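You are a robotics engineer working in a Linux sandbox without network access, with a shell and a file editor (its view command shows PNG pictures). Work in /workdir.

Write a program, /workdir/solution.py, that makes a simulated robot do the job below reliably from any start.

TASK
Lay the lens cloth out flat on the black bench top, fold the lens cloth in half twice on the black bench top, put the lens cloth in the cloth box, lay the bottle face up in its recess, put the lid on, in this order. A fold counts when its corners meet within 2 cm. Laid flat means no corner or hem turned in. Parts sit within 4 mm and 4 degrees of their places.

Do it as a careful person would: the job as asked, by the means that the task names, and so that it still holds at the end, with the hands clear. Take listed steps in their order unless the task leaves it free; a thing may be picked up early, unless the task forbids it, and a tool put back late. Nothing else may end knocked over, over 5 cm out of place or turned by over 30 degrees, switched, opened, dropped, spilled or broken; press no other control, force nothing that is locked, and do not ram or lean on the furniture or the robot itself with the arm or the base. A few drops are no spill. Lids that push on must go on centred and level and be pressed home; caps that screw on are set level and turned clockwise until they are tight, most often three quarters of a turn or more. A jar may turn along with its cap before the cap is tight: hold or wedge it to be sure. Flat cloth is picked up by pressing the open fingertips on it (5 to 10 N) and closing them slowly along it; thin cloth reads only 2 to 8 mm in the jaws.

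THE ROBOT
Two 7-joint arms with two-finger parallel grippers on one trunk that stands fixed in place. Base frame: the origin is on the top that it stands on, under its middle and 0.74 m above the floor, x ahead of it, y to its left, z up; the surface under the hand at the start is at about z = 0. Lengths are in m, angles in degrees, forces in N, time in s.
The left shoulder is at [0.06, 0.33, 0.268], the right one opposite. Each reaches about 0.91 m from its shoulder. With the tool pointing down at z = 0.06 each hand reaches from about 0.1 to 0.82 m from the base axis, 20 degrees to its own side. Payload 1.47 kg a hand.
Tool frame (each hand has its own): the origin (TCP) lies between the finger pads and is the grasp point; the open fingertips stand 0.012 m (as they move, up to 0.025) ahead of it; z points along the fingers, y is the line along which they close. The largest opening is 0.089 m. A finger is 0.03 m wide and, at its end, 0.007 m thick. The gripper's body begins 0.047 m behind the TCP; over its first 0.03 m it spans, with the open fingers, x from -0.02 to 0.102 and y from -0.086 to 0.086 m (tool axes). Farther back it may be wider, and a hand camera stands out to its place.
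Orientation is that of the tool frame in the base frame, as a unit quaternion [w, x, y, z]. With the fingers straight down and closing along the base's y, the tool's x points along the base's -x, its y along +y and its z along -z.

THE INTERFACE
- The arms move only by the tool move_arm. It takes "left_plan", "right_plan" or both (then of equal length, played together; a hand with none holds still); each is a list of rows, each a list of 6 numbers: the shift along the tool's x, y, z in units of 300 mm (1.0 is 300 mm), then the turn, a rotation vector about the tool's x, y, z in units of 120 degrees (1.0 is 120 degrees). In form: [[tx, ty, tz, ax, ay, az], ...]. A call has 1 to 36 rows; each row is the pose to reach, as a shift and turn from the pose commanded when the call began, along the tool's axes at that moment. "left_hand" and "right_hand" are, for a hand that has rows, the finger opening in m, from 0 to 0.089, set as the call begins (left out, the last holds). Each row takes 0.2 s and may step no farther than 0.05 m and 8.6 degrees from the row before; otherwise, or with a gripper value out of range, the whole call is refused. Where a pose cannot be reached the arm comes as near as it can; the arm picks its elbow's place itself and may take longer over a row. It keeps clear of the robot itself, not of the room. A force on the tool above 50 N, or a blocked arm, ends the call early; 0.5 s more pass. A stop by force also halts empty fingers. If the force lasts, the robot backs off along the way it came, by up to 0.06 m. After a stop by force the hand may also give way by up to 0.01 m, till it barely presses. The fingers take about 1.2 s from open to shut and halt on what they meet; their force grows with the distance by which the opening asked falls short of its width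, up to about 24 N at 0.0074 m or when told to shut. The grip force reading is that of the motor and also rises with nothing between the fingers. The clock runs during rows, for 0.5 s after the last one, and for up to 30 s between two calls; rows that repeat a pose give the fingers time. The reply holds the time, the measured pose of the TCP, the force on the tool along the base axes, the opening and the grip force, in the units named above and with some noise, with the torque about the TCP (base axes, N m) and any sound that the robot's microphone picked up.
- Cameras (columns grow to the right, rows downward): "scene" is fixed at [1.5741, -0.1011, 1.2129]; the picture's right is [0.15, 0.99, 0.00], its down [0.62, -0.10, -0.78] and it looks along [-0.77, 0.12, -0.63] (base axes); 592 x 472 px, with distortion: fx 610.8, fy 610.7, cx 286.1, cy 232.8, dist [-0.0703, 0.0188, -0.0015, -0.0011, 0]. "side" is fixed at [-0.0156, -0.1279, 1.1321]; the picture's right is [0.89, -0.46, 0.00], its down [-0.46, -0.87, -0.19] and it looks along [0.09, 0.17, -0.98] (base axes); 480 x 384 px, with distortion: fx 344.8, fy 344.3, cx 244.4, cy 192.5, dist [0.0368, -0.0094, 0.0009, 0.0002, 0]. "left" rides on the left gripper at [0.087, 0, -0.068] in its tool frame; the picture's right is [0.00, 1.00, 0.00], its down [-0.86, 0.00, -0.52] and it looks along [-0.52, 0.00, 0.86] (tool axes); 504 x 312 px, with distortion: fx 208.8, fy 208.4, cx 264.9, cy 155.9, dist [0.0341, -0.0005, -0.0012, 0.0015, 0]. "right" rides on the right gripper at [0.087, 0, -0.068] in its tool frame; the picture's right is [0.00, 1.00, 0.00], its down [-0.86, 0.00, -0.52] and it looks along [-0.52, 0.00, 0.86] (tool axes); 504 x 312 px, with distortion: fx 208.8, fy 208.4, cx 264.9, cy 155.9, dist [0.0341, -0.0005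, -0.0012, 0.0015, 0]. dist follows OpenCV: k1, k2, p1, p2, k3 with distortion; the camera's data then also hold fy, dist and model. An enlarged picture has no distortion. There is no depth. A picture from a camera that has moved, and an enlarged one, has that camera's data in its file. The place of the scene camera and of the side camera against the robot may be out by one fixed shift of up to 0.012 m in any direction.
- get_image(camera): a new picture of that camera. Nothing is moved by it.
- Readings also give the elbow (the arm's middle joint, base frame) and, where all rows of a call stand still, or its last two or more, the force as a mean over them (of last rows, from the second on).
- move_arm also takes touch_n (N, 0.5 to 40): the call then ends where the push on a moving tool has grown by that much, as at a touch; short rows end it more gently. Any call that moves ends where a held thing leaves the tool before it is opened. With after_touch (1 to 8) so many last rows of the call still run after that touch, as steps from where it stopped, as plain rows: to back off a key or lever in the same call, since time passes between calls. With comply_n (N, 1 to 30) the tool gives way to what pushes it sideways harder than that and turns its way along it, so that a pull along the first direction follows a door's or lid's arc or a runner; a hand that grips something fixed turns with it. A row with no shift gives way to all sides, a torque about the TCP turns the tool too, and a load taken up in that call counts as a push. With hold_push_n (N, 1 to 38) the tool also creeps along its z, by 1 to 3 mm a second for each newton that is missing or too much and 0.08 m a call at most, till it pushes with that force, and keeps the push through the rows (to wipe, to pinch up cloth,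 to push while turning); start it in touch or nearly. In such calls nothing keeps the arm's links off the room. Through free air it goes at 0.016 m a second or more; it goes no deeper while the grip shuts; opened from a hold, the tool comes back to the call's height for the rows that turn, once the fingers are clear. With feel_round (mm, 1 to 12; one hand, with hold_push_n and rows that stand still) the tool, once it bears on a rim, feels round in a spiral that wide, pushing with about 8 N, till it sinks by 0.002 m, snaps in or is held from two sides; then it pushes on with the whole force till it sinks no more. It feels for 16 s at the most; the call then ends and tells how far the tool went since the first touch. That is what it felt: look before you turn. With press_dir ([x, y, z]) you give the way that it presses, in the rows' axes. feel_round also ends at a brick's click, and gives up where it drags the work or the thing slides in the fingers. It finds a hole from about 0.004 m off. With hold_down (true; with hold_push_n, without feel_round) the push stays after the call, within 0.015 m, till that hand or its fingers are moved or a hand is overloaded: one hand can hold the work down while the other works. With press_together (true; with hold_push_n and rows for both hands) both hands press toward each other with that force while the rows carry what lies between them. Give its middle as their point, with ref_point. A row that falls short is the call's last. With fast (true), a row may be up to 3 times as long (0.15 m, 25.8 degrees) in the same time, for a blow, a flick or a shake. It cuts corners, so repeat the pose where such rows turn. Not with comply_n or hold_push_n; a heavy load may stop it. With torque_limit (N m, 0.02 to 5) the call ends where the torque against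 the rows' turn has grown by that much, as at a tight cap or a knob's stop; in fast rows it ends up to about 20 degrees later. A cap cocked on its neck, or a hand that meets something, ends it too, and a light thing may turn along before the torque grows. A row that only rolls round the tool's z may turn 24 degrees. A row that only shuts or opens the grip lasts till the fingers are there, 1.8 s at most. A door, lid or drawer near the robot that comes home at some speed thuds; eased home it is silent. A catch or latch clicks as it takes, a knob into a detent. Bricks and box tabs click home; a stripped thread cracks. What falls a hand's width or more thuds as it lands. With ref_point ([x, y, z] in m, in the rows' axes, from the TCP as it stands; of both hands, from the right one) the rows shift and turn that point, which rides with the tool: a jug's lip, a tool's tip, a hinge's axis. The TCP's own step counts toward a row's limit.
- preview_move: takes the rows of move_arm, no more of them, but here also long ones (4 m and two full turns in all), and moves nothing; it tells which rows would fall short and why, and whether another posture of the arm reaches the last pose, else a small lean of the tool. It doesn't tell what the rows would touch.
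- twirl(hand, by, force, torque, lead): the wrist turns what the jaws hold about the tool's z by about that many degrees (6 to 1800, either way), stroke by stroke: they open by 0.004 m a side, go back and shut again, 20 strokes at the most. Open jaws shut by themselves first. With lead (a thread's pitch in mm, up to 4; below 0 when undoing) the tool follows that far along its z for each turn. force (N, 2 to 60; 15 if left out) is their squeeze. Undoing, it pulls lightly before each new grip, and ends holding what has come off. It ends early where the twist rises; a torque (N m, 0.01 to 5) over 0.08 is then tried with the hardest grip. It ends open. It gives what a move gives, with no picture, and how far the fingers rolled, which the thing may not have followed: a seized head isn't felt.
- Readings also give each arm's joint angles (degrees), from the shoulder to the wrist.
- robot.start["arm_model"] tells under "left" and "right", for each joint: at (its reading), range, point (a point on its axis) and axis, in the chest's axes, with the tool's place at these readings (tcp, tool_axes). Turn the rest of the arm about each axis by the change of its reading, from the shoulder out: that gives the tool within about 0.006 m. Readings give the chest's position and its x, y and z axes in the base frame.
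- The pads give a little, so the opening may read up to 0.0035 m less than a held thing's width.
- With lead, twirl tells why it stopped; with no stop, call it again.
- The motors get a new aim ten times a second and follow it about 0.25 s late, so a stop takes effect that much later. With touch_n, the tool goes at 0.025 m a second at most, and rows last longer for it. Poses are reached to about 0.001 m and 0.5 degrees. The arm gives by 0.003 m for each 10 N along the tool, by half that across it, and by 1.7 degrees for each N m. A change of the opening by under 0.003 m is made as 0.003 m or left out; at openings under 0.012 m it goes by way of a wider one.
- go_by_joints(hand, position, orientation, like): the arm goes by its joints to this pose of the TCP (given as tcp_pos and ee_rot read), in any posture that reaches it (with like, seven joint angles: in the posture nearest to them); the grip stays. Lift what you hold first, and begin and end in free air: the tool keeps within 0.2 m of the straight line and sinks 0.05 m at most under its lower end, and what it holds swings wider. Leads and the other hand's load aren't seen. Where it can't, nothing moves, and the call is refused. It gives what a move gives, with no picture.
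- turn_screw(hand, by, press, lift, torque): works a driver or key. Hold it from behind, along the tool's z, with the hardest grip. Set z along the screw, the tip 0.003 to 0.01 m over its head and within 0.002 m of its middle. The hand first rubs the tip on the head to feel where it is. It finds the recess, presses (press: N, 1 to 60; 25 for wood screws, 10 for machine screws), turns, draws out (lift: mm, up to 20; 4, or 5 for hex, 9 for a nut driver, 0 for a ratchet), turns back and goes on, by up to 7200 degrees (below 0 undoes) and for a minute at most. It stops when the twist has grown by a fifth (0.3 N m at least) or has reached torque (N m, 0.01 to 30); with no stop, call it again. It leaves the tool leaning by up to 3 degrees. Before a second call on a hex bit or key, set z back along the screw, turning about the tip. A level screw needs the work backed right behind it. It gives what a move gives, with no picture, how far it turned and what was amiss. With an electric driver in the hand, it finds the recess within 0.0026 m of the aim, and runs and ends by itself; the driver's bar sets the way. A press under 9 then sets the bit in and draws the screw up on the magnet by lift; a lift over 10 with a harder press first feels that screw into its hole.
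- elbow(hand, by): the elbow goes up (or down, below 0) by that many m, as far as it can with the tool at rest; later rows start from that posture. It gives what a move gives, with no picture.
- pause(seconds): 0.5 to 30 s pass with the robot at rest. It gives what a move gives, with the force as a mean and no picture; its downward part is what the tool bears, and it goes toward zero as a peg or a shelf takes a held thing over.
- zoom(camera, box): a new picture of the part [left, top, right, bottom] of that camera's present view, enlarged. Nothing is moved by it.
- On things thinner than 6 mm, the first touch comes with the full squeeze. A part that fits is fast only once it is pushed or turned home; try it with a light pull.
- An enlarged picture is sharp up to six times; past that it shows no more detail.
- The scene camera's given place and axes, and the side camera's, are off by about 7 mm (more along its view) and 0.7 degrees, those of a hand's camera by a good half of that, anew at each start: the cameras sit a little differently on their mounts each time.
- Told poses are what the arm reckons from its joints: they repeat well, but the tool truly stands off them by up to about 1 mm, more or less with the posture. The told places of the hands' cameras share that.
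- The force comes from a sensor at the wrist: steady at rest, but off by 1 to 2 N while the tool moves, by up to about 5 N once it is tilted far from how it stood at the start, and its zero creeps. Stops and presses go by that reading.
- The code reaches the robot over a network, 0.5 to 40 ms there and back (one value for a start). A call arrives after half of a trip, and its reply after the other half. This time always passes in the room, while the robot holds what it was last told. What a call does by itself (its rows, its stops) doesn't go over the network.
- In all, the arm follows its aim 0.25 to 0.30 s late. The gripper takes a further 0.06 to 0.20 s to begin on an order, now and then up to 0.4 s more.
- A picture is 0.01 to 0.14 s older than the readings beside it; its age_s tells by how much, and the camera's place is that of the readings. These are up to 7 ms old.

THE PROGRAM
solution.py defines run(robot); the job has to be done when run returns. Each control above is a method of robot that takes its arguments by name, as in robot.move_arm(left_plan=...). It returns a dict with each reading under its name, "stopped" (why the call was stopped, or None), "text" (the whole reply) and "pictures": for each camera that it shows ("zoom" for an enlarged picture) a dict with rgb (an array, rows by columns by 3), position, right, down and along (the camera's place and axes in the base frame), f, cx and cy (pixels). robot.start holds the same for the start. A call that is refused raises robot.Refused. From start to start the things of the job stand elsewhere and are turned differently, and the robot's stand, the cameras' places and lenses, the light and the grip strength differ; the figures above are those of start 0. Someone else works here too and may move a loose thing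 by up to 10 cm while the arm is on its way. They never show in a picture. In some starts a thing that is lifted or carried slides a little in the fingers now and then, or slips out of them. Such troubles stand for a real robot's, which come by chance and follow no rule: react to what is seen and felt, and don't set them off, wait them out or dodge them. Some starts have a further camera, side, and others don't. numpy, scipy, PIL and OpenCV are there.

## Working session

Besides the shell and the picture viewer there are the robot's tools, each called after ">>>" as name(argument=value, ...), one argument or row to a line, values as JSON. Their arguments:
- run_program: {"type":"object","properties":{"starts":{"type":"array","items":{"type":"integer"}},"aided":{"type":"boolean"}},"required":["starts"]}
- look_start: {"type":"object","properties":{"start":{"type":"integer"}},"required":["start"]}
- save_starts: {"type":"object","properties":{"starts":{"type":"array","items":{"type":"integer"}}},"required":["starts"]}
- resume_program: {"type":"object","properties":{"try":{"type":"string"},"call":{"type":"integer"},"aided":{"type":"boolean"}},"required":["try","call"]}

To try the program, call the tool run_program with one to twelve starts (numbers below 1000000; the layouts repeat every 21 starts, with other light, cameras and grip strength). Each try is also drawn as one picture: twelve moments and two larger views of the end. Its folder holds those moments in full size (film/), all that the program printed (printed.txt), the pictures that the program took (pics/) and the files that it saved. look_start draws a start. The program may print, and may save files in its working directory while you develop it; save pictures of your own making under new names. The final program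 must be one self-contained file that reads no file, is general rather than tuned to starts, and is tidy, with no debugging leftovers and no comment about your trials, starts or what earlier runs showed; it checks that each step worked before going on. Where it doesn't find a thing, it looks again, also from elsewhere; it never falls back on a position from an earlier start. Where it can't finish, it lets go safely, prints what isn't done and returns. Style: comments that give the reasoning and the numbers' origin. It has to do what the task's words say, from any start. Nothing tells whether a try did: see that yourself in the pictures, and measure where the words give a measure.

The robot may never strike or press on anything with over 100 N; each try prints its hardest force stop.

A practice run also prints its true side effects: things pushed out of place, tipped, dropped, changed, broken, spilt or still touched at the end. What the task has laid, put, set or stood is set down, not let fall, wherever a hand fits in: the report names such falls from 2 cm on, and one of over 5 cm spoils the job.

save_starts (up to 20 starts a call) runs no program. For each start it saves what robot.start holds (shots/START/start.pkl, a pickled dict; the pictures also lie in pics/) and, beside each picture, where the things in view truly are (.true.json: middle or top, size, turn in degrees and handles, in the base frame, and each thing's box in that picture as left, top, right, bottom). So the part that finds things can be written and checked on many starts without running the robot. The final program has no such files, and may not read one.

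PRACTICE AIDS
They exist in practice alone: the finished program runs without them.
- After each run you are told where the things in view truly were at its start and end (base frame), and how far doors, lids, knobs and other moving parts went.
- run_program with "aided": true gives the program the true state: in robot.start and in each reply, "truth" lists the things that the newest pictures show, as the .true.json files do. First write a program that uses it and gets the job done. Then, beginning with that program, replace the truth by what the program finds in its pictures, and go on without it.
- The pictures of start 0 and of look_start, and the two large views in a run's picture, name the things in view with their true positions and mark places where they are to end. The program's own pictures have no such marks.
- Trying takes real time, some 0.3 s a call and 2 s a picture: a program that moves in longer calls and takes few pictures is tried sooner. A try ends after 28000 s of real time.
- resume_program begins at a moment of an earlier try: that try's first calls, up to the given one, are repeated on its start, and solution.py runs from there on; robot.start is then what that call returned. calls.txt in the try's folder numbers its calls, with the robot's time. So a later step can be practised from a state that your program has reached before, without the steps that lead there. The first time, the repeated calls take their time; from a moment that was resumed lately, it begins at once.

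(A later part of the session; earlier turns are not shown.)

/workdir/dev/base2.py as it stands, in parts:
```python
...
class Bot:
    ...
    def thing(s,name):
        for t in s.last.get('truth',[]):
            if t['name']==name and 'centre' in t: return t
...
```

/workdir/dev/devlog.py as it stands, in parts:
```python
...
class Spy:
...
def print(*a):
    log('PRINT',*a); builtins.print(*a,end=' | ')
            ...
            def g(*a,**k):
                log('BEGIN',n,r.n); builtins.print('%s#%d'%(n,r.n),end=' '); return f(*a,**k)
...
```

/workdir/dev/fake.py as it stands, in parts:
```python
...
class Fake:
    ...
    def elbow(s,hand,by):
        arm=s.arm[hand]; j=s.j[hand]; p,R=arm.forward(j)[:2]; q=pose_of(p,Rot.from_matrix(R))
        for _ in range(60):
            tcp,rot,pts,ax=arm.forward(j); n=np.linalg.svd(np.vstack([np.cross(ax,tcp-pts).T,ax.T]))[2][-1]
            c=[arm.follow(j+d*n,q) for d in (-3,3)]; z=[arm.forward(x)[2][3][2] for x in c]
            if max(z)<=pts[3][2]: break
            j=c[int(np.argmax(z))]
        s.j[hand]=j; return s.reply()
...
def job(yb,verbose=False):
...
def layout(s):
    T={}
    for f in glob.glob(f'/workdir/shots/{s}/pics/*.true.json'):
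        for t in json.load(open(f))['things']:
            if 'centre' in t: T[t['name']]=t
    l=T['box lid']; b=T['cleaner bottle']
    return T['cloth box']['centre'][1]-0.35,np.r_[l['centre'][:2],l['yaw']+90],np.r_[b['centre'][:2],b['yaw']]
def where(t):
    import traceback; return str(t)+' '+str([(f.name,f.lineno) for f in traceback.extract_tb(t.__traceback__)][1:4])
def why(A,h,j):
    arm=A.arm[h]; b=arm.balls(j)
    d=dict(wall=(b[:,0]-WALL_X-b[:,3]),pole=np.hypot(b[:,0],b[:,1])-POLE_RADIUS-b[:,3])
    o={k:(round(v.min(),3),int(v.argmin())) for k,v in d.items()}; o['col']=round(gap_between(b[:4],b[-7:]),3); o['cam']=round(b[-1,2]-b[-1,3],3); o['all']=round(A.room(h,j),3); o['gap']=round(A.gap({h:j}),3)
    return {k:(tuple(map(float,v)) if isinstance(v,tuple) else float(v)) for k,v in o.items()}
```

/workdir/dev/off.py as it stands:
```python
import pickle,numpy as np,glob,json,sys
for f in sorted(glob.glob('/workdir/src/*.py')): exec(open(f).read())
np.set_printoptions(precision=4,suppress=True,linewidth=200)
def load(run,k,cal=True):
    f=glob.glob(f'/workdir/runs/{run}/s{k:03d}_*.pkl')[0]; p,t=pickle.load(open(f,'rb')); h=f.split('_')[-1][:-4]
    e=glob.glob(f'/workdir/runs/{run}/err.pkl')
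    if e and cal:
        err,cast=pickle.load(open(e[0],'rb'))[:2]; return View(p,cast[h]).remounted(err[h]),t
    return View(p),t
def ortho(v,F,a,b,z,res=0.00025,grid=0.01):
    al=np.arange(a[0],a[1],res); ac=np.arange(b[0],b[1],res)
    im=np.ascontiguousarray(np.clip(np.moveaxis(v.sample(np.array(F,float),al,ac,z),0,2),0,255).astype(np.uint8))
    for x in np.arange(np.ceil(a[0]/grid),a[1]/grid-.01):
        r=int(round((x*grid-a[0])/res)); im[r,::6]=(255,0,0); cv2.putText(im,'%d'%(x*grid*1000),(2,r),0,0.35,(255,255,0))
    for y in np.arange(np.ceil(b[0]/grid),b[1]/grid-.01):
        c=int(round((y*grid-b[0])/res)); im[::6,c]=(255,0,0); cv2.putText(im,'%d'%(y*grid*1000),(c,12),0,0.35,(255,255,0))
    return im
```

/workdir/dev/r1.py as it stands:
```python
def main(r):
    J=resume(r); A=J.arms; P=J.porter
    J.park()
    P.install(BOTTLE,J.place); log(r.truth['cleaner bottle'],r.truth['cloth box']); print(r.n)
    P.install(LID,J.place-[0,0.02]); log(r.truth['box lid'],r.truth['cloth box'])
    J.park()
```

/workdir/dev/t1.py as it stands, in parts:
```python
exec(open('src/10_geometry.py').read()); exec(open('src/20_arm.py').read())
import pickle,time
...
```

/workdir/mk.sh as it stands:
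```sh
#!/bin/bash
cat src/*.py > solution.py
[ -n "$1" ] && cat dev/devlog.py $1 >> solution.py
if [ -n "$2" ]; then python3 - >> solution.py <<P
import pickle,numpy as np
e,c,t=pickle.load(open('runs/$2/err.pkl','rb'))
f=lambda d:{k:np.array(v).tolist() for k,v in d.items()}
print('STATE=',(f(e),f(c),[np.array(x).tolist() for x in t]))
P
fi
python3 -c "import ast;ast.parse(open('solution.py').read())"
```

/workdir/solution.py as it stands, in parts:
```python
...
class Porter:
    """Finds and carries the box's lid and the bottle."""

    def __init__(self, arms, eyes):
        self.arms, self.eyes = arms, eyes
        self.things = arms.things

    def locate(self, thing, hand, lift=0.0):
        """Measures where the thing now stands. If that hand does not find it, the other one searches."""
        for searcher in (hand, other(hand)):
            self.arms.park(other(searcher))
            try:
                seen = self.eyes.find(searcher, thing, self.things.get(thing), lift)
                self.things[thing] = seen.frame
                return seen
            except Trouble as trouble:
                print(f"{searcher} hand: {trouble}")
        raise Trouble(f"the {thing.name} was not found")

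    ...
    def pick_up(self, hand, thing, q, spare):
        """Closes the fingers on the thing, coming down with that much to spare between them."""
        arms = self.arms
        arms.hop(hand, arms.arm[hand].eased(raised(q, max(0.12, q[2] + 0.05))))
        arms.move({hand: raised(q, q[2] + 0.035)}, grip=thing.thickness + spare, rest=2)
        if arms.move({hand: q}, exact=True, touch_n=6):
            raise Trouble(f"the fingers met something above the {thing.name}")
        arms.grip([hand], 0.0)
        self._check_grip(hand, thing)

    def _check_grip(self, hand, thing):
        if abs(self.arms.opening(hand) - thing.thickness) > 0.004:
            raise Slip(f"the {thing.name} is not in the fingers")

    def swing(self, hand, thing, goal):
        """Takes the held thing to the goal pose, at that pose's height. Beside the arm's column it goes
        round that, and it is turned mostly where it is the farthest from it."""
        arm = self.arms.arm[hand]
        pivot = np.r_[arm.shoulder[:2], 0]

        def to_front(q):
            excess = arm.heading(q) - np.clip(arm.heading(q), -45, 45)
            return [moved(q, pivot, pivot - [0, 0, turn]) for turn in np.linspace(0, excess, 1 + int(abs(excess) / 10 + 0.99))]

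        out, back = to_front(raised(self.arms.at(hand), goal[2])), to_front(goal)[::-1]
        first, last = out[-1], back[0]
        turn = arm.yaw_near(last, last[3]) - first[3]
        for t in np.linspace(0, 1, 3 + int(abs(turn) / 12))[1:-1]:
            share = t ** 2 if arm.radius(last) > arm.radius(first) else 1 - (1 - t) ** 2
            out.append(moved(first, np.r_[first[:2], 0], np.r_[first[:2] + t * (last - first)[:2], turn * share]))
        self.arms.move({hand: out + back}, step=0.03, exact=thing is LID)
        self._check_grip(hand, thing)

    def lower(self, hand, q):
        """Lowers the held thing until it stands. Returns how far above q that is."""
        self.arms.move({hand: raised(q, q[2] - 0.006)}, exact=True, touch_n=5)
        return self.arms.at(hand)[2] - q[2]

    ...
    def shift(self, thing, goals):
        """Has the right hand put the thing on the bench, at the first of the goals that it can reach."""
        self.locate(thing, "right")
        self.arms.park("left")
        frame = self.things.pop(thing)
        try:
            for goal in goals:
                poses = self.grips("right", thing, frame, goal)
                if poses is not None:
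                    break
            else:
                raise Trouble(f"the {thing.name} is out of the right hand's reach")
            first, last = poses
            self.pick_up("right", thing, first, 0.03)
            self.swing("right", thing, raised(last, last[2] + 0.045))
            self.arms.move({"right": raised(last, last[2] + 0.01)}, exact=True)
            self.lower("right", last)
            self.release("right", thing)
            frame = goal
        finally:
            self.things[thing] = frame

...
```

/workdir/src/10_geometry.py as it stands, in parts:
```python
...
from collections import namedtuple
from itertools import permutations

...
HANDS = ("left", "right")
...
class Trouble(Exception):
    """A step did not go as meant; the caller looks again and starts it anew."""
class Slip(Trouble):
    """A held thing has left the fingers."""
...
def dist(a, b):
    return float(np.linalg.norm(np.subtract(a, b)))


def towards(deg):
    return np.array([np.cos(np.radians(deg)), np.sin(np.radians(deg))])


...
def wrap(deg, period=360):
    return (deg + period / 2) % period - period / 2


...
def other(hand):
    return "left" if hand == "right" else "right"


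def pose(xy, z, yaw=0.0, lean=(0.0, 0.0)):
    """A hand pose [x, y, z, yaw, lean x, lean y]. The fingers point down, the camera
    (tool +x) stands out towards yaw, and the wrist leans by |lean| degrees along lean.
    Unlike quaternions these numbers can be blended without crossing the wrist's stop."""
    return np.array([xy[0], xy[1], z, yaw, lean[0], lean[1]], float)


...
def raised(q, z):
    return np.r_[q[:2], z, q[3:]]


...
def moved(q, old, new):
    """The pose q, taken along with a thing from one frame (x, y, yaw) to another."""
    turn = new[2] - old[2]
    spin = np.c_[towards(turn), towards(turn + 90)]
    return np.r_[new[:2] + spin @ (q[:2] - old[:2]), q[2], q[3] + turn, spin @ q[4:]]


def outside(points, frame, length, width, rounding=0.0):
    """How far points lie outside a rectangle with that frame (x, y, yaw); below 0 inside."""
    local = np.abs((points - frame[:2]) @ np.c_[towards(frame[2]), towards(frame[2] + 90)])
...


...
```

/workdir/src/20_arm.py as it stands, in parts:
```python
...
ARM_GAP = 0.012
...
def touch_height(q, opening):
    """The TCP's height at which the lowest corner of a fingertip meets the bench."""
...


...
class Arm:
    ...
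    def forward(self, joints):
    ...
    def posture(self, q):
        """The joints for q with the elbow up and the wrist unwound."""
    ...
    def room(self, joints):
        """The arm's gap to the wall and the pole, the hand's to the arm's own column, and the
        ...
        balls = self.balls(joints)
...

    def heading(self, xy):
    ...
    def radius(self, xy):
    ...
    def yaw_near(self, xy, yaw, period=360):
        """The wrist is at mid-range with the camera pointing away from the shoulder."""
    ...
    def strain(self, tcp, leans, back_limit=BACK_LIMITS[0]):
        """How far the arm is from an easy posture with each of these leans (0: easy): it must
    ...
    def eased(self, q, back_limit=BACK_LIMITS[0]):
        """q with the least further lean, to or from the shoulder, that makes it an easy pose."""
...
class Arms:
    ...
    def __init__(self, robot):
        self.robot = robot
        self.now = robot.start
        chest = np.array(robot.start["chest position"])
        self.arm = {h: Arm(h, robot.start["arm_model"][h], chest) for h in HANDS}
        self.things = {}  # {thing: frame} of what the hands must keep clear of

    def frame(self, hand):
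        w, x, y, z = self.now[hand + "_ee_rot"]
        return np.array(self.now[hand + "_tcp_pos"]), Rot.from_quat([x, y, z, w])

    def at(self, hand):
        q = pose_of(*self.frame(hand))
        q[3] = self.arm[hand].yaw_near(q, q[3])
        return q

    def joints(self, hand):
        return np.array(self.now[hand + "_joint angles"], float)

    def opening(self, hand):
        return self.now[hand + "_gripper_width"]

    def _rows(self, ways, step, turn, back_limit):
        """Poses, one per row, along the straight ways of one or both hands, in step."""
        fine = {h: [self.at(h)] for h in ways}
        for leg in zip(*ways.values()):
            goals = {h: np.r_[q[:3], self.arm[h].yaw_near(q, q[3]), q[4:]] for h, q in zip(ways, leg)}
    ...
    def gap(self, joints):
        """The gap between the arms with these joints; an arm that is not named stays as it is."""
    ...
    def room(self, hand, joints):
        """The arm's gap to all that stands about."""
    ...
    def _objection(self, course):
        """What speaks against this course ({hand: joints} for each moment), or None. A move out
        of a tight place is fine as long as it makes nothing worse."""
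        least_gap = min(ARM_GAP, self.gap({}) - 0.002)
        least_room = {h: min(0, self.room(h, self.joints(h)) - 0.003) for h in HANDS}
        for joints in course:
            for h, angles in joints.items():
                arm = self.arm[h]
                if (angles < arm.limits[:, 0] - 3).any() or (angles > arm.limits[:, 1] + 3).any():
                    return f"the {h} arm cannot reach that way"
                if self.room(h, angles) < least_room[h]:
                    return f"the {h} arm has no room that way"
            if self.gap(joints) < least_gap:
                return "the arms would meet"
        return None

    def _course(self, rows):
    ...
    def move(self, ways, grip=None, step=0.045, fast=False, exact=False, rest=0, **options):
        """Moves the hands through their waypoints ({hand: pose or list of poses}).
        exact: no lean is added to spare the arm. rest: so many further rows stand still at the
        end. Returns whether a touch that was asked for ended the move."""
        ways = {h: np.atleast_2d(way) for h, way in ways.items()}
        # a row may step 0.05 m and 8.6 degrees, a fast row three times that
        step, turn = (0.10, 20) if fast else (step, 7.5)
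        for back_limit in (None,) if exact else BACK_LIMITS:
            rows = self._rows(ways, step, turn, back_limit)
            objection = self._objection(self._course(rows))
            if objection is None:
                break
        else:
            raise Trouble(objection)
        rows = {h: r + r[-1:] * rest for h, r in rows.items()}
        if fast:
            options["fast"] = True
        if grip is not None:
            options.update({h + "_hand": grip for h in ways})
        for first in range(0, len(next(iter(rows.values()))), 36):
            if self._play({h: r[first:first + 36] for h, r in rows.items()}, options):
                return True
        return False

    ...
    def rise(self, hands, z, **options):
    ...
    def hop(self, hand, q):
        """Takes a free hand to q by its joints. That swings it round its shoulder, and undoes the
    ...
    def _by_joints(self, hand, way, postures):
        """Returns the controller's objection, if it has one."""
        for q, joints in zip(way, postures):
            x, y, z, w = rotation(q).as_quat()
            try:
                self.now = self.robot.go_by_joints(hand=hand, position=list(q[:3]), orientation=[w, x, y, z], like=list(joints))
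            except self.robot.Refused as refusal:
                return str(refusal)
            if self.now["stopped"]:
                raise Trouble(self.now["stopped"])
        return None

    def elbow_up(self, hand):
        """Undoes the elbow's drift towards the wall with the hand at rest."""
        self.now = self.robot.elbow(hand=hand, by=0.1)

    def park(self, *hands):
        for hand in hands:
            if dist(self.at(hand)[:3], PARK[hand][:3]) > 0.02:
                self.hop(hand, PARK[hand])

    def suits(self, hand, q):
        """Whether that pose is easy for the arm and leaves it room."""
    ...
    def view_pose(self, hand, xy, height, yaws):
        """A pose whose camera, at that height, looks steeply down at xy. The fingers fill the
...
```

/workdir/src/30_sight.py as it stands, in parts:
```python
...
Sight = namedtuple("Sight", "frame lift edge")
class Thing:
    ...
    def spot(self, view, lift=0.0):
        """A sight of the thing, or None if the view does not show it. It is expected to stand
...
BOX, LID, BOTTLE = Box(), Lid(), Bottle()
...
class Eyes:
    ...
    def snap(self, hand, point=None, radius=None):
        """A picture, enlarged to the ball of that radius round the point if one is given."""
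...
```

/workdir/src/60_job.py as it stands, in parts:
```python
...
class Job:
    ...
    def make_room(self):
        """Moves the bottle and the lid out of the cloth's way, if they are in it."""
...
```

>>> resume_program(
  try="046_start2",
  call=287,
  aided=true,
)

```text
start 2: the program ran to its end; ended at 460 s after 6 calls; force stops 0; side effects: none; picture: runs/047_start2/film.png
truly, at the start (base frame, m): lens cloth middle [0.244, 0.02, 0.02], its own corners [[0.269, -0.047, 0.001], [0.246, 0.034, 0.001], [0.214, 0.162, 0.001], [0.307, 0.046, 0.001]], 20% lying open; black bench top top [0.165, 0.03, 0.0], turned 90.0 degrees; cloth box top [0.343, 0.38, 0.004], turned 90.0 degrees; cleaner bottle middle [0.023, -0.206, 0.014], turned -93.0 degrees; box lid middle [0.331, -0.409, 0.019], turned 87.0 degrees; cloth box middle [0.305, 0.38, 0.025], turned 90.0 degrees
truly, at the end (base frame, m): lens cloth middle [0.339, 0.399, 0.008], its own corners [[0.425, 0.464, 0.005], [0.422, 0.463, 0.007], [0.427, 0.452, 0.013], [0.418, 0.458, 0.012]], 27% lying open; black bench top top [0.165, 0.03, 0.0], turned 90.0 degrees; cloth box top [0.343, 0.38, 0.004], turned 90.0 degrees; cleaner bottle middle [0.023, -0.206, 0.014], turned -93.0 degrees; box lid middle [0.331, -0.409, 0.019], turned 87.0 degrees; cloth box middle [0.305, 0.38, 0.025], turned 90.0 degrees; yellow test lead middle [0.373, 0.786, 0.003]; yellow lead plug middle [0.253, 0.764, 0.006], turned 90.0 degrees
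EXC Trouble("the bottle is out of the right hand's reach")
```

```bash
cd /workdir && cat > dev/t17.py <<'E'
exec(open('/workdir/dev/fake.py').read())
import builtins
yb,l,b=layout(2); J=job(yb); A=J.arms; arm=A.arm['right']
for lean in range(-42,43,6):
  for turn in (0,180):
    q=pose(b[:2],0.036,b[2]+turn,lean*towards(b[2]+turn)); q[3]=arm.yaw_near(q,q[3])
    if q[5]<0: continue
    j=arm.posture(q); print(lean,q.round(2),'st %.3f'%arm.strain(q[:3],q[None,4:])[0],round(wrap(q[3]-arm.heading(q))),j.round(),why(A,'right',j))
for s in range(21):
    yb,l,b=layout(s); print(s,round(yb,2),l.round(2),b.round(2),'r %.2f hd %d'%(arm.radius(b),arm.heading(b)),'rel %d'%wrap(b[2]-arm.heading(b),180))
E
python3 dev/t17.py | sed -E "s/'//g; s/ +/ /g"
```

```text
-42 [ 0.02 -0.21 0.04 267. 2.2 41.94] st 0.000 160 [ 121. -3. -25. 162. 6. 62. -175.] {wall: (0.117, 8.0), pole: (-0.04, 19.0), col: 0.019, cam: 0.117, all: -0.04, gap: 0.251}
-36 [ 0.02 -0.21 0.04 267. 1.88 35.95] st 0.000 160 [ 123. -10. -28. 167. 1. 58. -171.] {wall: (0.12, 15.0), pole: (-0.024, 19.0), col: 0.009, cam: 0.114, all: -0.024, gap: 0.272}
-30 [ 0.02 -0.21 0.04 267. 1.57 29.96] st 0.000 160 [ 124. -19. -30. 171. -5. 55. -165.] {wall: (0.119, 15.0), pole: (-0.004, 19.0), col: -0.002, cam: 0.11, all: -0.004, gap: 0.292}
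-24 [ 0.02 -0.21 0.04 267. 1.26 23.97] st 0.000 160 [ 123. -27. -31. 176. -11. 53. -160.] {wall: (0.119, 15.0), pole: (0.017, 19.0), col: -0.012, cam: 0.106, all: -0.012, gap: 0.315}
-18 [ 0.02 -0.21 0.04 267. 0.94 17.98] st 0.013 160 [ 120. -37. -30. 181. -18. 52. -155.] {wall: (0.119, 15.0), pole: (0.041, 19.0), col: -0.021, cam: 0.1, all: -0.021, gap: 0.339}
-12 [ 0.02 -0.21 0.04 267. 0.63 11.98] st 0.039 160 [ 117. -47. -29. 186. -24. 53. -152.] {wall: (0.119, 15.0), pole: (0.065, 19.0), col: -0.03, cam: 0.093, all: -0.03, gap: 0.364}
-6 [ 0.02 -0.21 0.04 267. 0.31 5.99] st 0.071 160 [ 112. -62. -28. 191. -28. 57. -150.] {wall: (0.118, 15.0), pole: (0.09, 19.0), col: -0.037, cam: 0.085, all: -0.037, gap: 0.39}
0 [ 0.02 -0.21 0.04 267. -0. -0. ] st 0.282 160 [ 103. -96. -29. 200. -30. 79. -154.] {wall: (0.118, 15.0), pole: (0.109, 17.0), col: -0.042, cam: 0.076, all: -0.042, gap: 0.41}
0 [ 0.02 -0.21 0.04 87. 0. 0. ] st 0.282 -20 [107. -99. 4. 200. 4. 78. 19.] {wall: (0.118, 16.0), pole: (0.054, 20.0), col: 0.004, cam: 0.076, all: 0.004, gap: 0.352}
6 [ 0.02 -0.21 0.04 87. 0.31 5.99] st 0.071 -20 [104. -61. 1. 192. 4. 55. 15.] {wall: (0.118, 16.0), pole: (0.048, 20.0), col: 0.014, cam: 0.067, all: 0.014, gap: 0.346}
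12 [ 0.02 -0.21 0.04 87. 0.63 11.98] st 0.039 -20 [102. -45. -0. 186. 4. 50. 12.] {wall: (0.119, 16.0), pole: (0.043, 20.0), col: 0.023, cam: 0.056, all: 0.023, gap: 0.341}
18 [ 0.02 -0.21 0.04 87. 0.94 17.98] st 0.013 -20 [102. -34. -2. 181. 4. 50. 10.] {wall: (0.119, 16.0), pole: (0.038, 20.0), col: 0.03, cam: 0.046, all: 0.03, gap: 0.337}
24 [ 0.02 -0.21 0.04 87. 1.26 23.97] st 0.000 -20 [102. -25. -3. 176. 5. 52. 9.] {wall: (0.119, 16.0), pole: (0.017, 19.0), col: 0.03, cam: 0.035, all: 0.017, gap: 0.315}
30 [ 0.02 -0.21 0.04 87. 1.57 29.96] st 0.000 -20 [102. -17. -4. 171. 5. 55. 7.] {wall: (0.119, 16.0), pole: (-0.004, 19.0), col: 0.03, cam: 0.023, all: -0.004, gap: 0.292}
36 [ 0.02 -0.21 0.04 87. 1.88 35.95] st 0.000 -20 [102. -9. -5. 166. 6. 59. 5.] {wall: (0.119, 8.0), pole: (-0.024, 19.0), col: 0.03, cam: 0.012, all: -0.024, gap: 0.272}
42 [ 0.02 -0.21 0.04 87. 2.2 41.94] st 0.000 -20 [102. -2. -5. 162. 7. 62. 4.] {wall: (0.112, 8.0), pole: (-0.04, 19.0), col: 0.03, cam: 0.0, all: -0.04, gap: 0.251}
0 0.13 [ 0.35 -0.17 255. ] [ 0.1 -0.17 38. ] r 0.16 hd 77 rel -39
1 0.03 [ 0.33 -0.35 -71. ] [ 0.04 -0.15 -133. ] r 0.18 hd 97 rel -50
2 0.03 [ 0.33 -0.41 177. ] [ 0.02 -0.21 -93. ] r 0.13 hd 106 rel -19
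3 -0.17 [ 0.37 -0.49 -82. ] [ 0.11 -0.57 136. ] r 0.24 hd -78 rel 34
4 0.18 [ 0.32 -0.2 -84. ] [ 0.11 -0.09 126. ] r 0.24 hd 78 rel 47
5 0.03 [ 0.34 -0.38 -78. ] [ 0.13 -0.17 -157. ] r 0.17 hd 67 rel -44
6 0.18 [ 0.38 -0.14 269. ] [ 0.15 -0.03 -43. ] r 0.32 hd 73 rel 63
7 -0.17 [ 0.35 -0.54 108. ] [ 0.08 -0.57 -36. ] r 0.24 hd -85 rel 49
8 0.03 [ 0.3 -0.29 91. ] [ 0.03 -0.19 150. ] r 0.14 hd 101 rel 48
9 -0.07 [ 0.37 -0.33 103. ] [ 0.18 -0.52 -88. ] r 0.22 hd -59 rel -28
10 -0.17 [ 0.29 -0.51 90. ] [ -0.01 -0.49 101. ] r 0.17 hd -114 rel 35
11 0.08 [ 0.37 -0.26 267. ] [ 0.2 -0.24 -91. ] r 0.17 hd 33 rel 55
12 0.13 [ 0.35 -0.14 -86. ] [ 0.12 -0.16 -64. ] r 0.18 hd 70 rel 45
13 -0.07 [ 0.38 -0.44 100. ] [ 0.16 -0.48 -74. ] r 0.19 hd -56 rel -17
14 0.03 [ 0.34 -0.34 -88. ] [ 0.07 -0.17 -77. ] r 0.16 hd 85 rel 17
15 -0.17 [ 0.3 -0.51 94. ] [ 0.08 -0.56 59. ] r 0.23 hd -85 rel -35
16 0.03 [ 0.34 -0.24 266. ] [ 0.13 -0.2 -172. ] r 0.15 hd 60 rel -52
17 0.13 [ 0.29 -0.15 -83. ] [ 0. -0.14 74. ] r 0.20 hd 106 rel -32
18 -0.17 [ 0.33 -0.58 246. ] [ 0.12 -0.55 -118. ] r 0.23 hd -74 rel -43
19 0.03 [ 0.28 -0.42 180. ] [ 0.08 -0.13 -148. ] r 0.20 hd 85 rel -53
20 -0.17 [ 0.33 -0.6 200. ] [ 0.05 -0.57 157. ] r 0.24 hd -92 rel 69
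```

```bash
cd /workdir && cat > dev/t17.py <<'E'
exec(open('/workdir/dev/fake.py').read())
J=job(0.03); A=J.arms; arm=A.arm['right']; J.things.clear()
def best(b,rolls,leans=range(-42,34,3)):
  for roll in rolls:
    for lean in sorted(leans,key=abs):
      for turn in (0,180):
        yaw=b[2]+turn; q=pose(b[:2],0,yaw,lean*towards(yaw)+roll*towards(yaw+90)); q[2]=touch_height(q,0.034)+0.008; q[3]=arm.yaw_near(q,q[3])
        if A.suits('right',q) and A.suits('right',raised(q,q[2]+0.025)): return roll,lean
print([ (s,best(layout(s)[2],(0,6,-6,12,-12,18,-18))) for s in range(21)])
rng=np.random.default_rng(0); n=0; out=[]
while n<120:
    b=np.r_[rng.uniform(-0.02,0.21),rng.uniform(-0.58,-0.03),rng.uniform(0,180)]
    if arm.radius(b)<0.125 or outside(arm.shoulder[None,:2],b,0.108,0.034)[0]<0.075 or np.hypot(*b[:2])<0.13: continue
    n+=1; r=best(b,(0,6,-6,12,-12,18,-18))
    if r is None or r[0]: print(b.round(2),'r %.2f rel %d'%(arm.radius(b),wrap(b[2]-arm.heading(b),180)),r)
E
time python3 dev/t17.py
```

```text
[(0, (0, -18)), (1, (0, -12)), (2, (0, 24)), (3, (0, 0)), (4, (0, 0)), (5, (0, -15)), (6, (0, 0)), (7, (0, 0)), (8, (0, -24)), (9, (0, 0)), (10, (0, -15)), (11, (0, 21)), (12, (0, -15)), (13, (0, 9)), (14, (0, 15)), (15, (0, 0)), (16, (0, -30)), (17, (0, -6)), (18, (0, 0)), (19, (0, -9)), (20, (0, 0))]
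[-0.01 -0.18  2.88] r 0.16 rel 66 (6, -18)
[  0.07  -0.13 112.77] r 0.20 rel 27 (-18, -3)
[ 0.02 -0.21 35.12] r 0.13 rel -71 (-6, -42)
[  0.09  -0.13 108.51] r 0.20 rel 27 (-6, 3)
[ 0.19 -0.33 73.19] r 0.13 rel 74 (6, -42)
[ 0.19 -0.35 69.46] r 0.13 rel 78 (6, -36)
[ 0.01 -0.21  1.19] r 0.13 rel 66 (6, -27)
[-0.01 -0.21 39.64] r 0.14 rel -82 (6, 33)
real	0m3.057s
user	0m3.146s
sys	0m0.061s
```

```bash
cd /workdir && python3 - <<'E'
p='src/20_arm.py'; s=open(p).read()
s=s.replace('''        self.things = {}  # {thing: frame} of what the hands must keep clear of
''','''        self.things = {}  # {thing: frame} of what the hands must keep clear of
        self.rehearsing = False

    def can(self, action, *args):
        """Whether all moves of that action are free. It is played on the model alone."""
        now, self.rehearsing = self.now, True
        try:
            action(*args)
            return True
        except Trouble:
            return False
        finally:
            self.now, self.rehearsing = now, False

    def _imagine(self, joints):
        self.now = dict(self.now)
        for h, angles in joints.items():
            tcp, rot = self.arm[h].forward(angles)[:2]
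            self.now.update({h + "_tcp_pos": tcp, h + "_joint angles": angles,
                             h + "_ee_rot": np.roll(Rot.from_matrix(rot).as_quat(), 1)})
''')
s=s.replace('''            objection = self._objection(self._course(rows))
            if objection is None:
                break
        else:
            raise Trouble(objection)
''','''            course = list(self._course(rows))
            objection = self._objection(course)
            if objection is None:
                break
        else:
            raise Trouble(objection)
        if self.rehearsing:
            self._imagine(course[-1])
            return False
''')
s=s.replace('''        for q, joints in zip(way, postures):
            x, y''','''        if self.rehearsing:
            return self._imagine({hand: postures[-1]})
        for q, joints in zip(way, postures):
            x, y''')
s=s.replace('''        self.now = self.robot.elbow(hand=hand, by=0.1)
''','''        if self.rehearsing:
            self._imagine({hand: self.arm[hand].posture(self.at(hand))})
        else:
            self.now = self.robot.elbow(hand=hand, by=0.1)
''')
open(p,'w').write(s)
p='src/10_geometry.py'; s=open(p).read()
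s=s.replace('from itertools import permutations','from itertools import islice, permutations, product')
open(p,'w').write(s)
E
cat > src/50_rigid.py <<'E'
# ------------------------------------------------------------- rigid things
Grip = namedtuple("Grip", "take held put")  # the poses for closing, for the thing upright in the fingers, and for its goal


class Porter:
    """Finds and carries the box's lid and the bottle."""

    def __init__(self, arms, eyes):
        self.arms, self.eyes = arms, eyes
        self.things = arms.things

    def locate(self, thing, hand, lift=0.0):
        """Measures where the thing now stands. If that hand does not find it, the other one searches."""
        for searcher in (hand, other(hand)):
            self.arms.park(other(searcher))
            try:
                seen = self.eyes.find(searcher, thing, self.things.get(thing), lift)
                self.things[thing] = seen.frame
                return seen
            except Trouble as trouble:
                print(f"{searcher} hand: {trouble}")
        raise Trouble(f"the {thing.name} was not found")

    def grips(self, hand, thing, seen, goal, floor):
        """Ways to take the thing and put it down at the goal, either way round, the best first. The hand
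        leans as little as will do, and about the line of closing, so that the pads stay flat on the thing;
        leaning away from the camera lets that see what is held. Only in a tight place does it also close
        askew, which rolls the thing a little."""
        arms, frame = self.arms, seen.frame
        arm = arms.arm[hand]

        def roomy(q):
            return arms.suits(hand, q) and arms.suits(hand, raised(q, q[2] + 0.025))

        leans = sorted(range(-42, 34, 3), key=lambda degrees: max(-degrees, 3 * degrees))
        for roll, lean in product((0, 6, -6, 12, -12, 18, -18), leans):
            grips = []
            for turn, flip in product(thing.turns, (0, 180)):
                yaw = arm.yaw_near(frame, frame[2] + turn)
                held = pose(frame[:2], 0, yaw, lean * towards(yaw))
                held[2] = touch_height(held, thing.thickness) + thing.tips_at
                put = raised(moved(held, frame, goal + [0, 0, flip]), held[2] + floor)
                put[3] = arm.yaw_near(put, put[3])
                held[2] += seen.lift
                grips.append(Grip(held + np.r_[0, 0, 0, 0, roll * towards(yaw + 90)], held, put))
            for grip in sorted(grips, key=lambda g: 2 * abs(g.put[3] - g.held[3]) + abs(g.held[3] - arm.heading(frame))):
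                if roomy(grip.take) and roomy(grip.put):
                    yield grip

    def holds(self, hand, thing):
        return self.arms.rehearsing or abs(self.arms.opening(hand) - thing.thickness) < 0.004

    def pick_up(self, hand, thing, q):
        arms = self.arms
        arms.hop(hand, arms.arm[hand].eased(raised(q, max(0.12, q[2] + 0.05))))
        arms.move({hand: raised(q, q[2] + 0.035)}, grip=thing.thickness + 0.03, rest=2)
        if arms.move({hand: q}, exact=True, touch_n=6):
            raise Trouble(f"the fingers met something above the {thing.name}")
        arms.grip([hand], 0.0)
        if not self.holds(hand, thing):
            raise Slip(f"the {thing.name} is not in the fingers")

    def swing(self, hand, thing, goal):
        """Takes the held thing to the goal pose, at that pose's height. Beside the arm's column it goes
        round that, and it is turned mostly where it is the farthest from it."""
        arm = self.arms.arm[hand]
        pivot = np.r_[arm.shoulder[:2], 0]

        def to_front(q):
            excess = arm.heading(q) - np.clip(arm.heading(q), -45, 45)
            return [moved(q, pivot, pivot - [0, 0, turn]) for turn in np.linspace(0, excess, 1 + int(abs(excess) / 10 + 0.99))]

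        out, back = to_front(raised(self.arms.at(hand), goal[2])), to_front(goal)[::-1]
        first, last = out[-1], back[0]
        turn = arm.yaw_near(last, last[3]) - first[3]
        for t in np.linspace(0, 1, 3 + int(abs(turn) / 12))[1:-1]:
            share = t ** 2 if arm.radius(last) > arm.radius(first) else 1 - (1 - t) ** 2
            out.append(moved(first, np.r_[first[:2], 0], np.r_[first[:2] + t * (last - first)[:2], turn * share]))
        self.arms.move({hand: out + back}, step=0.03, exact=thing is LID)
        self.arms.elbow_up(hand)
        if not self.holds(hand, thing):
            raise Slip(f"the {thing.name} has slipped")

    def lower(self, hand, q):
        """Lowers the held thing until it stands. Returns how far above q that is."""
        self.arms.move({hand: raised(q, q[2] + 0.02)}, exact=True, step=0.02)
        self.arms.move({hand: raised(q, q[2] - 0.006)}, exact=True, touch_n=5)
        return self.arms.at(hand)[2] - q[2]

    def release(self, hand, thing, spare):
        self.arms.grip([hand], thing.thickness + spare)
        self.arms.rise([hand], self.arms.at(hand)[2] + 0.025, exact=True)
        self.arms.rise([hand], 0.135)

    def in_hand(self, hand, thing, grip, seen):
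        """Where the held thing truly is."""
        if self.arms.rehearsing:
            return
        now = self.arms.at(hand)
        centre = moved(pose(seen.frame[:2], 0, seen.frame[2]), grip.held[[0, 1, 3]], now[[0, 1, 3]])
        lift = seen.lift + now[2] - grip.held[2]
        seen = thing.spot(self.eyes.snap(hand, np.r_[centre[:2], lift + thing.top], thing.length), lift)
        print("in hand", None if seen is None else np.r_[seen.frame[:2] - centre[:2], wrap(seen.frame[2] - centre[3], 180), seen.lift - lift])

    def _to_bench(self, hand, thing, seen, grip):
        self.pick_up(hand, thing, grip.take)
        self.swing(hand, thing, raised(grip.put, grip.put[2] + 0.045))
        self.lower(hand, grip.put)
        self.release(hand, thing, 0.012)

    def _to_box(self, hand, thing, seen, grip):
        arms = self.arms
        self.pick_up(hand, thing, grip.take)
        arms.rise([hand], grip.held[2] + 0.02, exact=True)
        self.in_hand(hand, thing, grip, seen)
        self.swing(hand, thing, raised(grip.put, grip.put[2] - thing.seat[2] + 0.06))
        arms.move({hand: raised(grip.put, grip.put[2] + 0.02)}, exact=True, step=0.02)
        self.in_hand(hand, thing, grip, seen)
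        high = self.lower(hand, grip.put)
        if not arms.rehearsing:
            print("high", high, arms.robot.n)
        if thing is LID and not arms.rehearsing:
            arms.grip([hand], 0.0, rest=5, hold_push_n=15)
            print("pressed", arms.at(hand)[2] - grip.put[2])
        self.release(hand, thing, 0.006 if thing is BOTTLE else 0.02)

    def carry(self, action, hand, thing, seen, goals, floor=0.0):
        """Does that action with the first goal and grip for which all of its moves are free."""
        self.arms.park(other(hand))
        del self.things[thing]
        frame = seen.frame
        try:
            for goal in goals:
                for grip in islice(self.grips(hand, thing, seen, goal, floor), 8):
                    if self.arms.can(action, hand, thing, seen, grip):
                        action(hand, thing, seen, grip)
                        frame = goal
                        return
            raise Trouble(f"the {hand} hand has no free way with the {thing.name}")
        finally:
            self.things[thing] = frame

    def shift(self, thing, goals):
        """Has the right hand put the thing on the bench, at the first of the goals that it can reach."""
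        self.carry(self._to_bench, "right", thing, self.locate(thing, "right"), goals)

    def install(self, thing, middle, off=(0, 0, 0)):
        along, turn, floor = thing.seat
        if dist(self.things[thing][:2], middle) > 0.1:
            self.shift(thing, [np.r_[middle, self.things[BOX][2] + turn]])
        box = self.locate(BOX, "left").frame
        goal = np.r_[box[:2] + along * towards(box[2]), box[2] + turn] + off
        seen = self.locate(thing, "left")
        del self.things[BOX]
        try:
            self.carry(self._to_box, "left", thing, seen, [goal], floor)
        finally:
            self.things[BOX] = box
        seen = self.locate(thing, "left", floor)
        print("seated", seen.frame - goal, seen.lift - floor)


E
cat > dev/t15.py <<'E'
exec(open('/workdir/dev/fake.py').read())
import builtins,time
Fake.n=0
print=lambda *a:None
for s in range(21):
    yb,l,b=layout(s); t0=time.time()
    J=job(yb); P=J.porter; A=J.arms; J.place[0]=0.3475; J.things[LID]=l; J.things[BOTTLE]=b
    def find(hand,thing,guess,lift): A.hop(hand,A.view_pose(hand,guess[:2],thing.close_up+lift,A.arm[hand].heading(guess)+np.array([0,-45,45,-90,90]))); return Sight(guess,lift,None)
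    J.eyes.find=find; P.in_hand=lambda *a:None; P.holds=lambda *a:True
    c0=P.pick_up; L=[]
    def pu(h,t,q):
        if not A.rehearsing: L.append('%s %s %d/%d'%(h[0],t.name,q[4:]@towards(q[3]),round(q[4:]@towards(q[3]+90))))
        else: L.append('.')
        c0(h,t,q)
    P.pick_up=pu
    try:
        J.make_room(); L.append('|')
        P.install(BOTTLE,J.place); P.install(LID,J.place-[0,0.02])
    except Exception as t: builtins.print(s,where(t))
    builtins.print(s,' '.join(L),'%.1fs'%(time.time()-t0))
E
python3 dev/t15.py
```

```text
0 . r lid 0/0 | . r bottle -18/0 . l bottle -6/0 . r lid 0/0 . l lid 0/0 1.5s
1 . r lid 0/0 | . r bottle -12/0 . l bottle -36/0 . r lid 0/0 . l lid -18/0 2.3s
2 | . r bottle 24/0 . l bottle -36/0 . r lid 0/0 . l lid -18/0 2.4s
3 . r lid 0/0 | . r bottle 0/0 . l bottle -6/0 . r lid 0/0 . l lid 0/0 1.4s
4 . r bottle 3/0 . r lid 0/0 | . r bottle 2/0 . l bottle 0/0 . r lid 0/0 . l lid 0/0 1.9s
5 . r bottle 15/0 | . r bottle 15/0 . l bottle -36/0 . r lid 0/0 . l lid -18/0 3.0s
6 . r bottle 3/0 . r lid 0/0 | . r bottle 2/0 . l bottle 0/0 . r lid 0/0 . l lid 0/0 1.9s
7 | . r bottle 0/0 . l bottle -6/0 . r lid 0/0 . l lid 0/0 1.3s
8 . r lid -6/0 | . r bottle -24/0 . l bottle -36/0 . r lid 0/0 . l lid -18/0 2.5s
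9 the right arm cannot reach that way [('install', 150), ('shift', 145), ('carry', 136)]
9 . r lid 0/0 | . r bottle 0/0 0.4s
10 | . r bottle -15/0 . l bottle -6/0 . r lid 0/0 . l lid 0/0 1.0s
11 . . . r bottle 21/0 . r lid 0/0 | . r bottle -21/0 . l bottle -24/0 . r lid 0/0 . l lid -9/0 2.3s
12 . r lid 0/0 | . . . r bottle -18/0 . l bottle -6/0 . r lid 0/0 . l lid 0/0 1.4s
13 | . r bottle 9/0 . l bottle -36/0 . r lid 0/0 . l lid -18/0 1.6s
14 | . r bottle 15/0 . l bottle -36/0 . r lid 0/0 . l lid -18/0 1.9s
15 | . r bottle 0/0 . l bottle -6/0 . r lid 0/0 . l lid 0/0 1.0s
16 . r bottle 29/0 . r lid 0/0 | . r bottle 15/0 . l bottle -36/0 . r lid 0/0 . l lid -18/0 2.4s
17 . r lid 0/0 | . r bottle -6/0 . l bottle -6/0 . r lid 0/0 . l lid 0/0 1.5s
18 | . r bottle 0/0 . l bottle -6/0 . r lid 0/0 . l lid 0/0 1.1s
19 | . r bottle -9/0 . l bottle -36/0 . r lid -3/0 . l lid -18/0 2.2s
20 | . r bottle 0/0 . l bottle -6/0 . r lid 0/0 . l lid 0/0 1.2s
```

```bash
cd /workdir && python3 - <<'E'
p='src/20_arm.py'; s=open(p).read()
old=s[s.index('        least_gap = min(ARM_GAP'):s.index('        for joints in course:')]
new='''        slack = 0 if self.rehearsing else 1  # a rehearsal is stricter, since the arms follow the model only roughly
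        least_gap = min(ARM_GAP + 0.004 * (1 - slack), self.gap({}) - 0.002)
        least_room = {h: min(0.004 * (1 - slack), self.room(h, self.joints(h)) - 0.003) for h in HANDS}
'''
s=s.replace(old,new).replace('''if (angles < arm.limits[:, 0] - 3).any() or (angles > arm.limits[:, 1] + 3).any():''','''if (angles < arm.limits[:, 0] - 3 * slack).any() or (angles > arm.limits[:, 1] + 3 * slack).any():''')
open(p,'w').write(s)
E
sed -i 's/    except Exception as t: builtins.print(s,where(t))/    except Exception as t: import traceback; builtins.print(s,t,[f.name for f in traceback.extract_tb(t.__traceback__)],[(A.at(h).round(2),A.joints(h).round()) for h in HANDS])/' dev/t15.py; python3 dev/t15.py
```

```text
0 . r lid 0/0 | . r bottle -18/0 . l bottle -6/0 . r lid 0/0 . l lid 0/0 1.5s
1 . r lid 0/0 | . r bottle -12/0 . l bottle -36/0 . r lid 0/0 . l lid -18/0 2.3s
2 | . r bottle 24/0 . l bottle -36/0 . r lid 0/0 . l lid -18/0 2.1s
3 . r lid 0/0 | . r bottle 0/0 . l bottle -6/0 . r lid 0/0 . l lid 0/0 1.3s
4 . r bottle 3/0 . r lid 0/0 | . r bottle 2/0 . l bottle 0/0 . r lid 0/0 . l lid 0/0 1.8s
5 . r bottle 15/0 | . r bottle 15/0 . l bottle -36/0 . r lid 0/0 . l lid -18/0 2.9s
6 . r bottle 3/0 . r lid 0/0 | . r bottle 2/0 . l bottle 0/0 . r lid 0/0 . l lid 0/0 1.9s
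7 | . r bottle 0/0 . l bottle -6/0 . r lid 0/0 . l lid 0/0 1.3s
8 . r lid -6/0 | . r bottle -24/0 . l bottle -36/0 . r lid 0/0 . l lid -18/0 2.7s
9 the right arm cannot reach that way ['<module>', 'install', 'shift', 'carry', '_to_bench', 'lower', 'move'] [(array([ 0.42,  0.45,  0.26,  0.  , -0.  , -0.  ]), array([-17., -18.,  -2., 130.,  -1.,  68., -18.])), (array([  0.35,  -0.02,   0.08, -90.  ,  -0.  ,  -0.  ]), array([-134.,   -5.,  181.,  138.,   -0.,   36.,  137.]))]
9 . r lid 0/0 | . r bottle 0/0 0.6s
10 | . r bottle -15/0 . l bottle -6/0 . r lid 0/0 . l lid 0/0 1.5s
11 . . . r bottle 21/0 . r lid 0/0 | . . . r bottle -24/0 . l bottle -24/0 . r lid 0/0 . l lid -9/0 3.7s
12 . r lid 0/0 | . . . r bottle -18/0 . l bottle -6/0 . r lid 0/0 . l lid 0/0 2.1s
13 | . r bottle 9/0 . l bottle -36/0 . r lid 0/0 . l lid -18/0 2.4s
14 | . r bottle 15/0 . l bottle -36/0 . r lid 0/0 . l lid -18/0 1.9s
15 | . r bottle 0/0 . l bottle -6/0 . r lid 0/0 . l lid 0/0 0.9s
16 . r bottle 29/0 . r lid 0/0 | . r bottle 15/0 . l bottle -36/0 . r lid 0/0 . l lid -18/0 2.2s
17 . r lid 0/0 | . r bottle -6/0 . l bottle -6/0 . r lid 0/0 . l lid 0/0 1.4s
18 | . r bottle 0/0 . l bottle -6/0 . r lid 0/0 . l lid 0/0 1.0s
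19 | . r bottle -9/0 . l bottle -36/0 . r lid -3/0 . l lid -18/0 1.8s
20 | . r bottle 0/0 . l bottle -6/0 . r lid 0/0 . l lid 0/0 0.9s
```

```bash
cd /workdir && python3 - <<'E'
p='src/20_arm.py'; s=open(p).read()
old=s[s.index('    def elbow_up(self, hand):'):s.index('    def park(self, *hands):')]
new='''    def elbow_up(self, hand):
        """Where the upper arm has drifted back towards the wall, brings it upright with the hand at rest."""
        if self.joints(hand)[1] > -20:
            return
        if self.rehearsing:
            self._imagine({hand: self.arm[hand].posture(self.at(hand))})
        else:
            self.now = self.robot.elbow(hand=hand, by=0.1)

'''
s=s.replace(old,new)
open(p,'w').write(s)
E
python3 dev/t15.py | grep -E "^9|arm|hand"; ./mk.sh dev/r1.py 024_start2
```

```text
9 . r lid 0/0 | . r bottle 0/0 . l bottle -36/0 . r lid 0/0 . l lid -18/0 2.1s
```

>>> resume_program(
  try="046_start2",
  call=287,
  aided=true,
)

```text
start 2: the program ran to its end; ended at 523 s after 48 calls; force stops 0; side effects: none; picture: runs/048_start2/film.png
truly, at the start (base frame, m): lens cloth middle [0.244, 0.02, 0.02], its own corners [[0.269, -0.047, 0.001], [0.246, 0.034, 0.001], [0.214, 0.162, 0.001], [0.307, 0.046, 0.001]], 20% lying open; black bench top top [0.165, 0.03, 0.0], turned 90.0 degrees; cloth box top [0.343, 0.38, 0.004], turned 90.0 degrees; cleaner bottle middle [0.023, -0.206, 0.014], turned -93.0 degrees; box lid middle [0.331, -0.409, 0.019], turned 87.0 degrees; cloth box middle [0.305, 0.38, 0.025], turned 90.0 degrees
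truly, at the end (base frame, m): lens cloth middle [0.339, 0.399, 0.008], its own corners [[0.425, 0.464, 0.005], [0.422, 0.463, 0.007], [0.427, 0.452, 0.013], [0.418, 0.458, 0.012]], 27% lying open; black bench top top [0.165, 0.03, 0.0], turned 90.0 degrees; cloth box top [0.343, 0.38, 0.004], turned 90.0 degrees; cleaner bottle middle [0.205, 0.383, 0.018], turned -90.0 degrees; box lid middle [0.34, -0.329, 0.019], turned 87.0 degrees; cloth box middle [0.305, 0.38, 0.025], turned 90.0 degrees; yellow test lead middle [0.373, 0.786, 0.003]; yellow lead plug middle [0.253, 0.764, 0.006], turned 90.0 degrees
in hand [-0.     0.001 -0.321  0.001] | in hand [-0.     0.002  0.119 -0.004] | high 0.003112135118741685 33 | seated [  -0.       0.001 -180.115] -0.0008167135973595157 | 39 | EXC Slip('stopped in row 8 (right hand): the held thing left the tool; the commanded pose is now the mea
```

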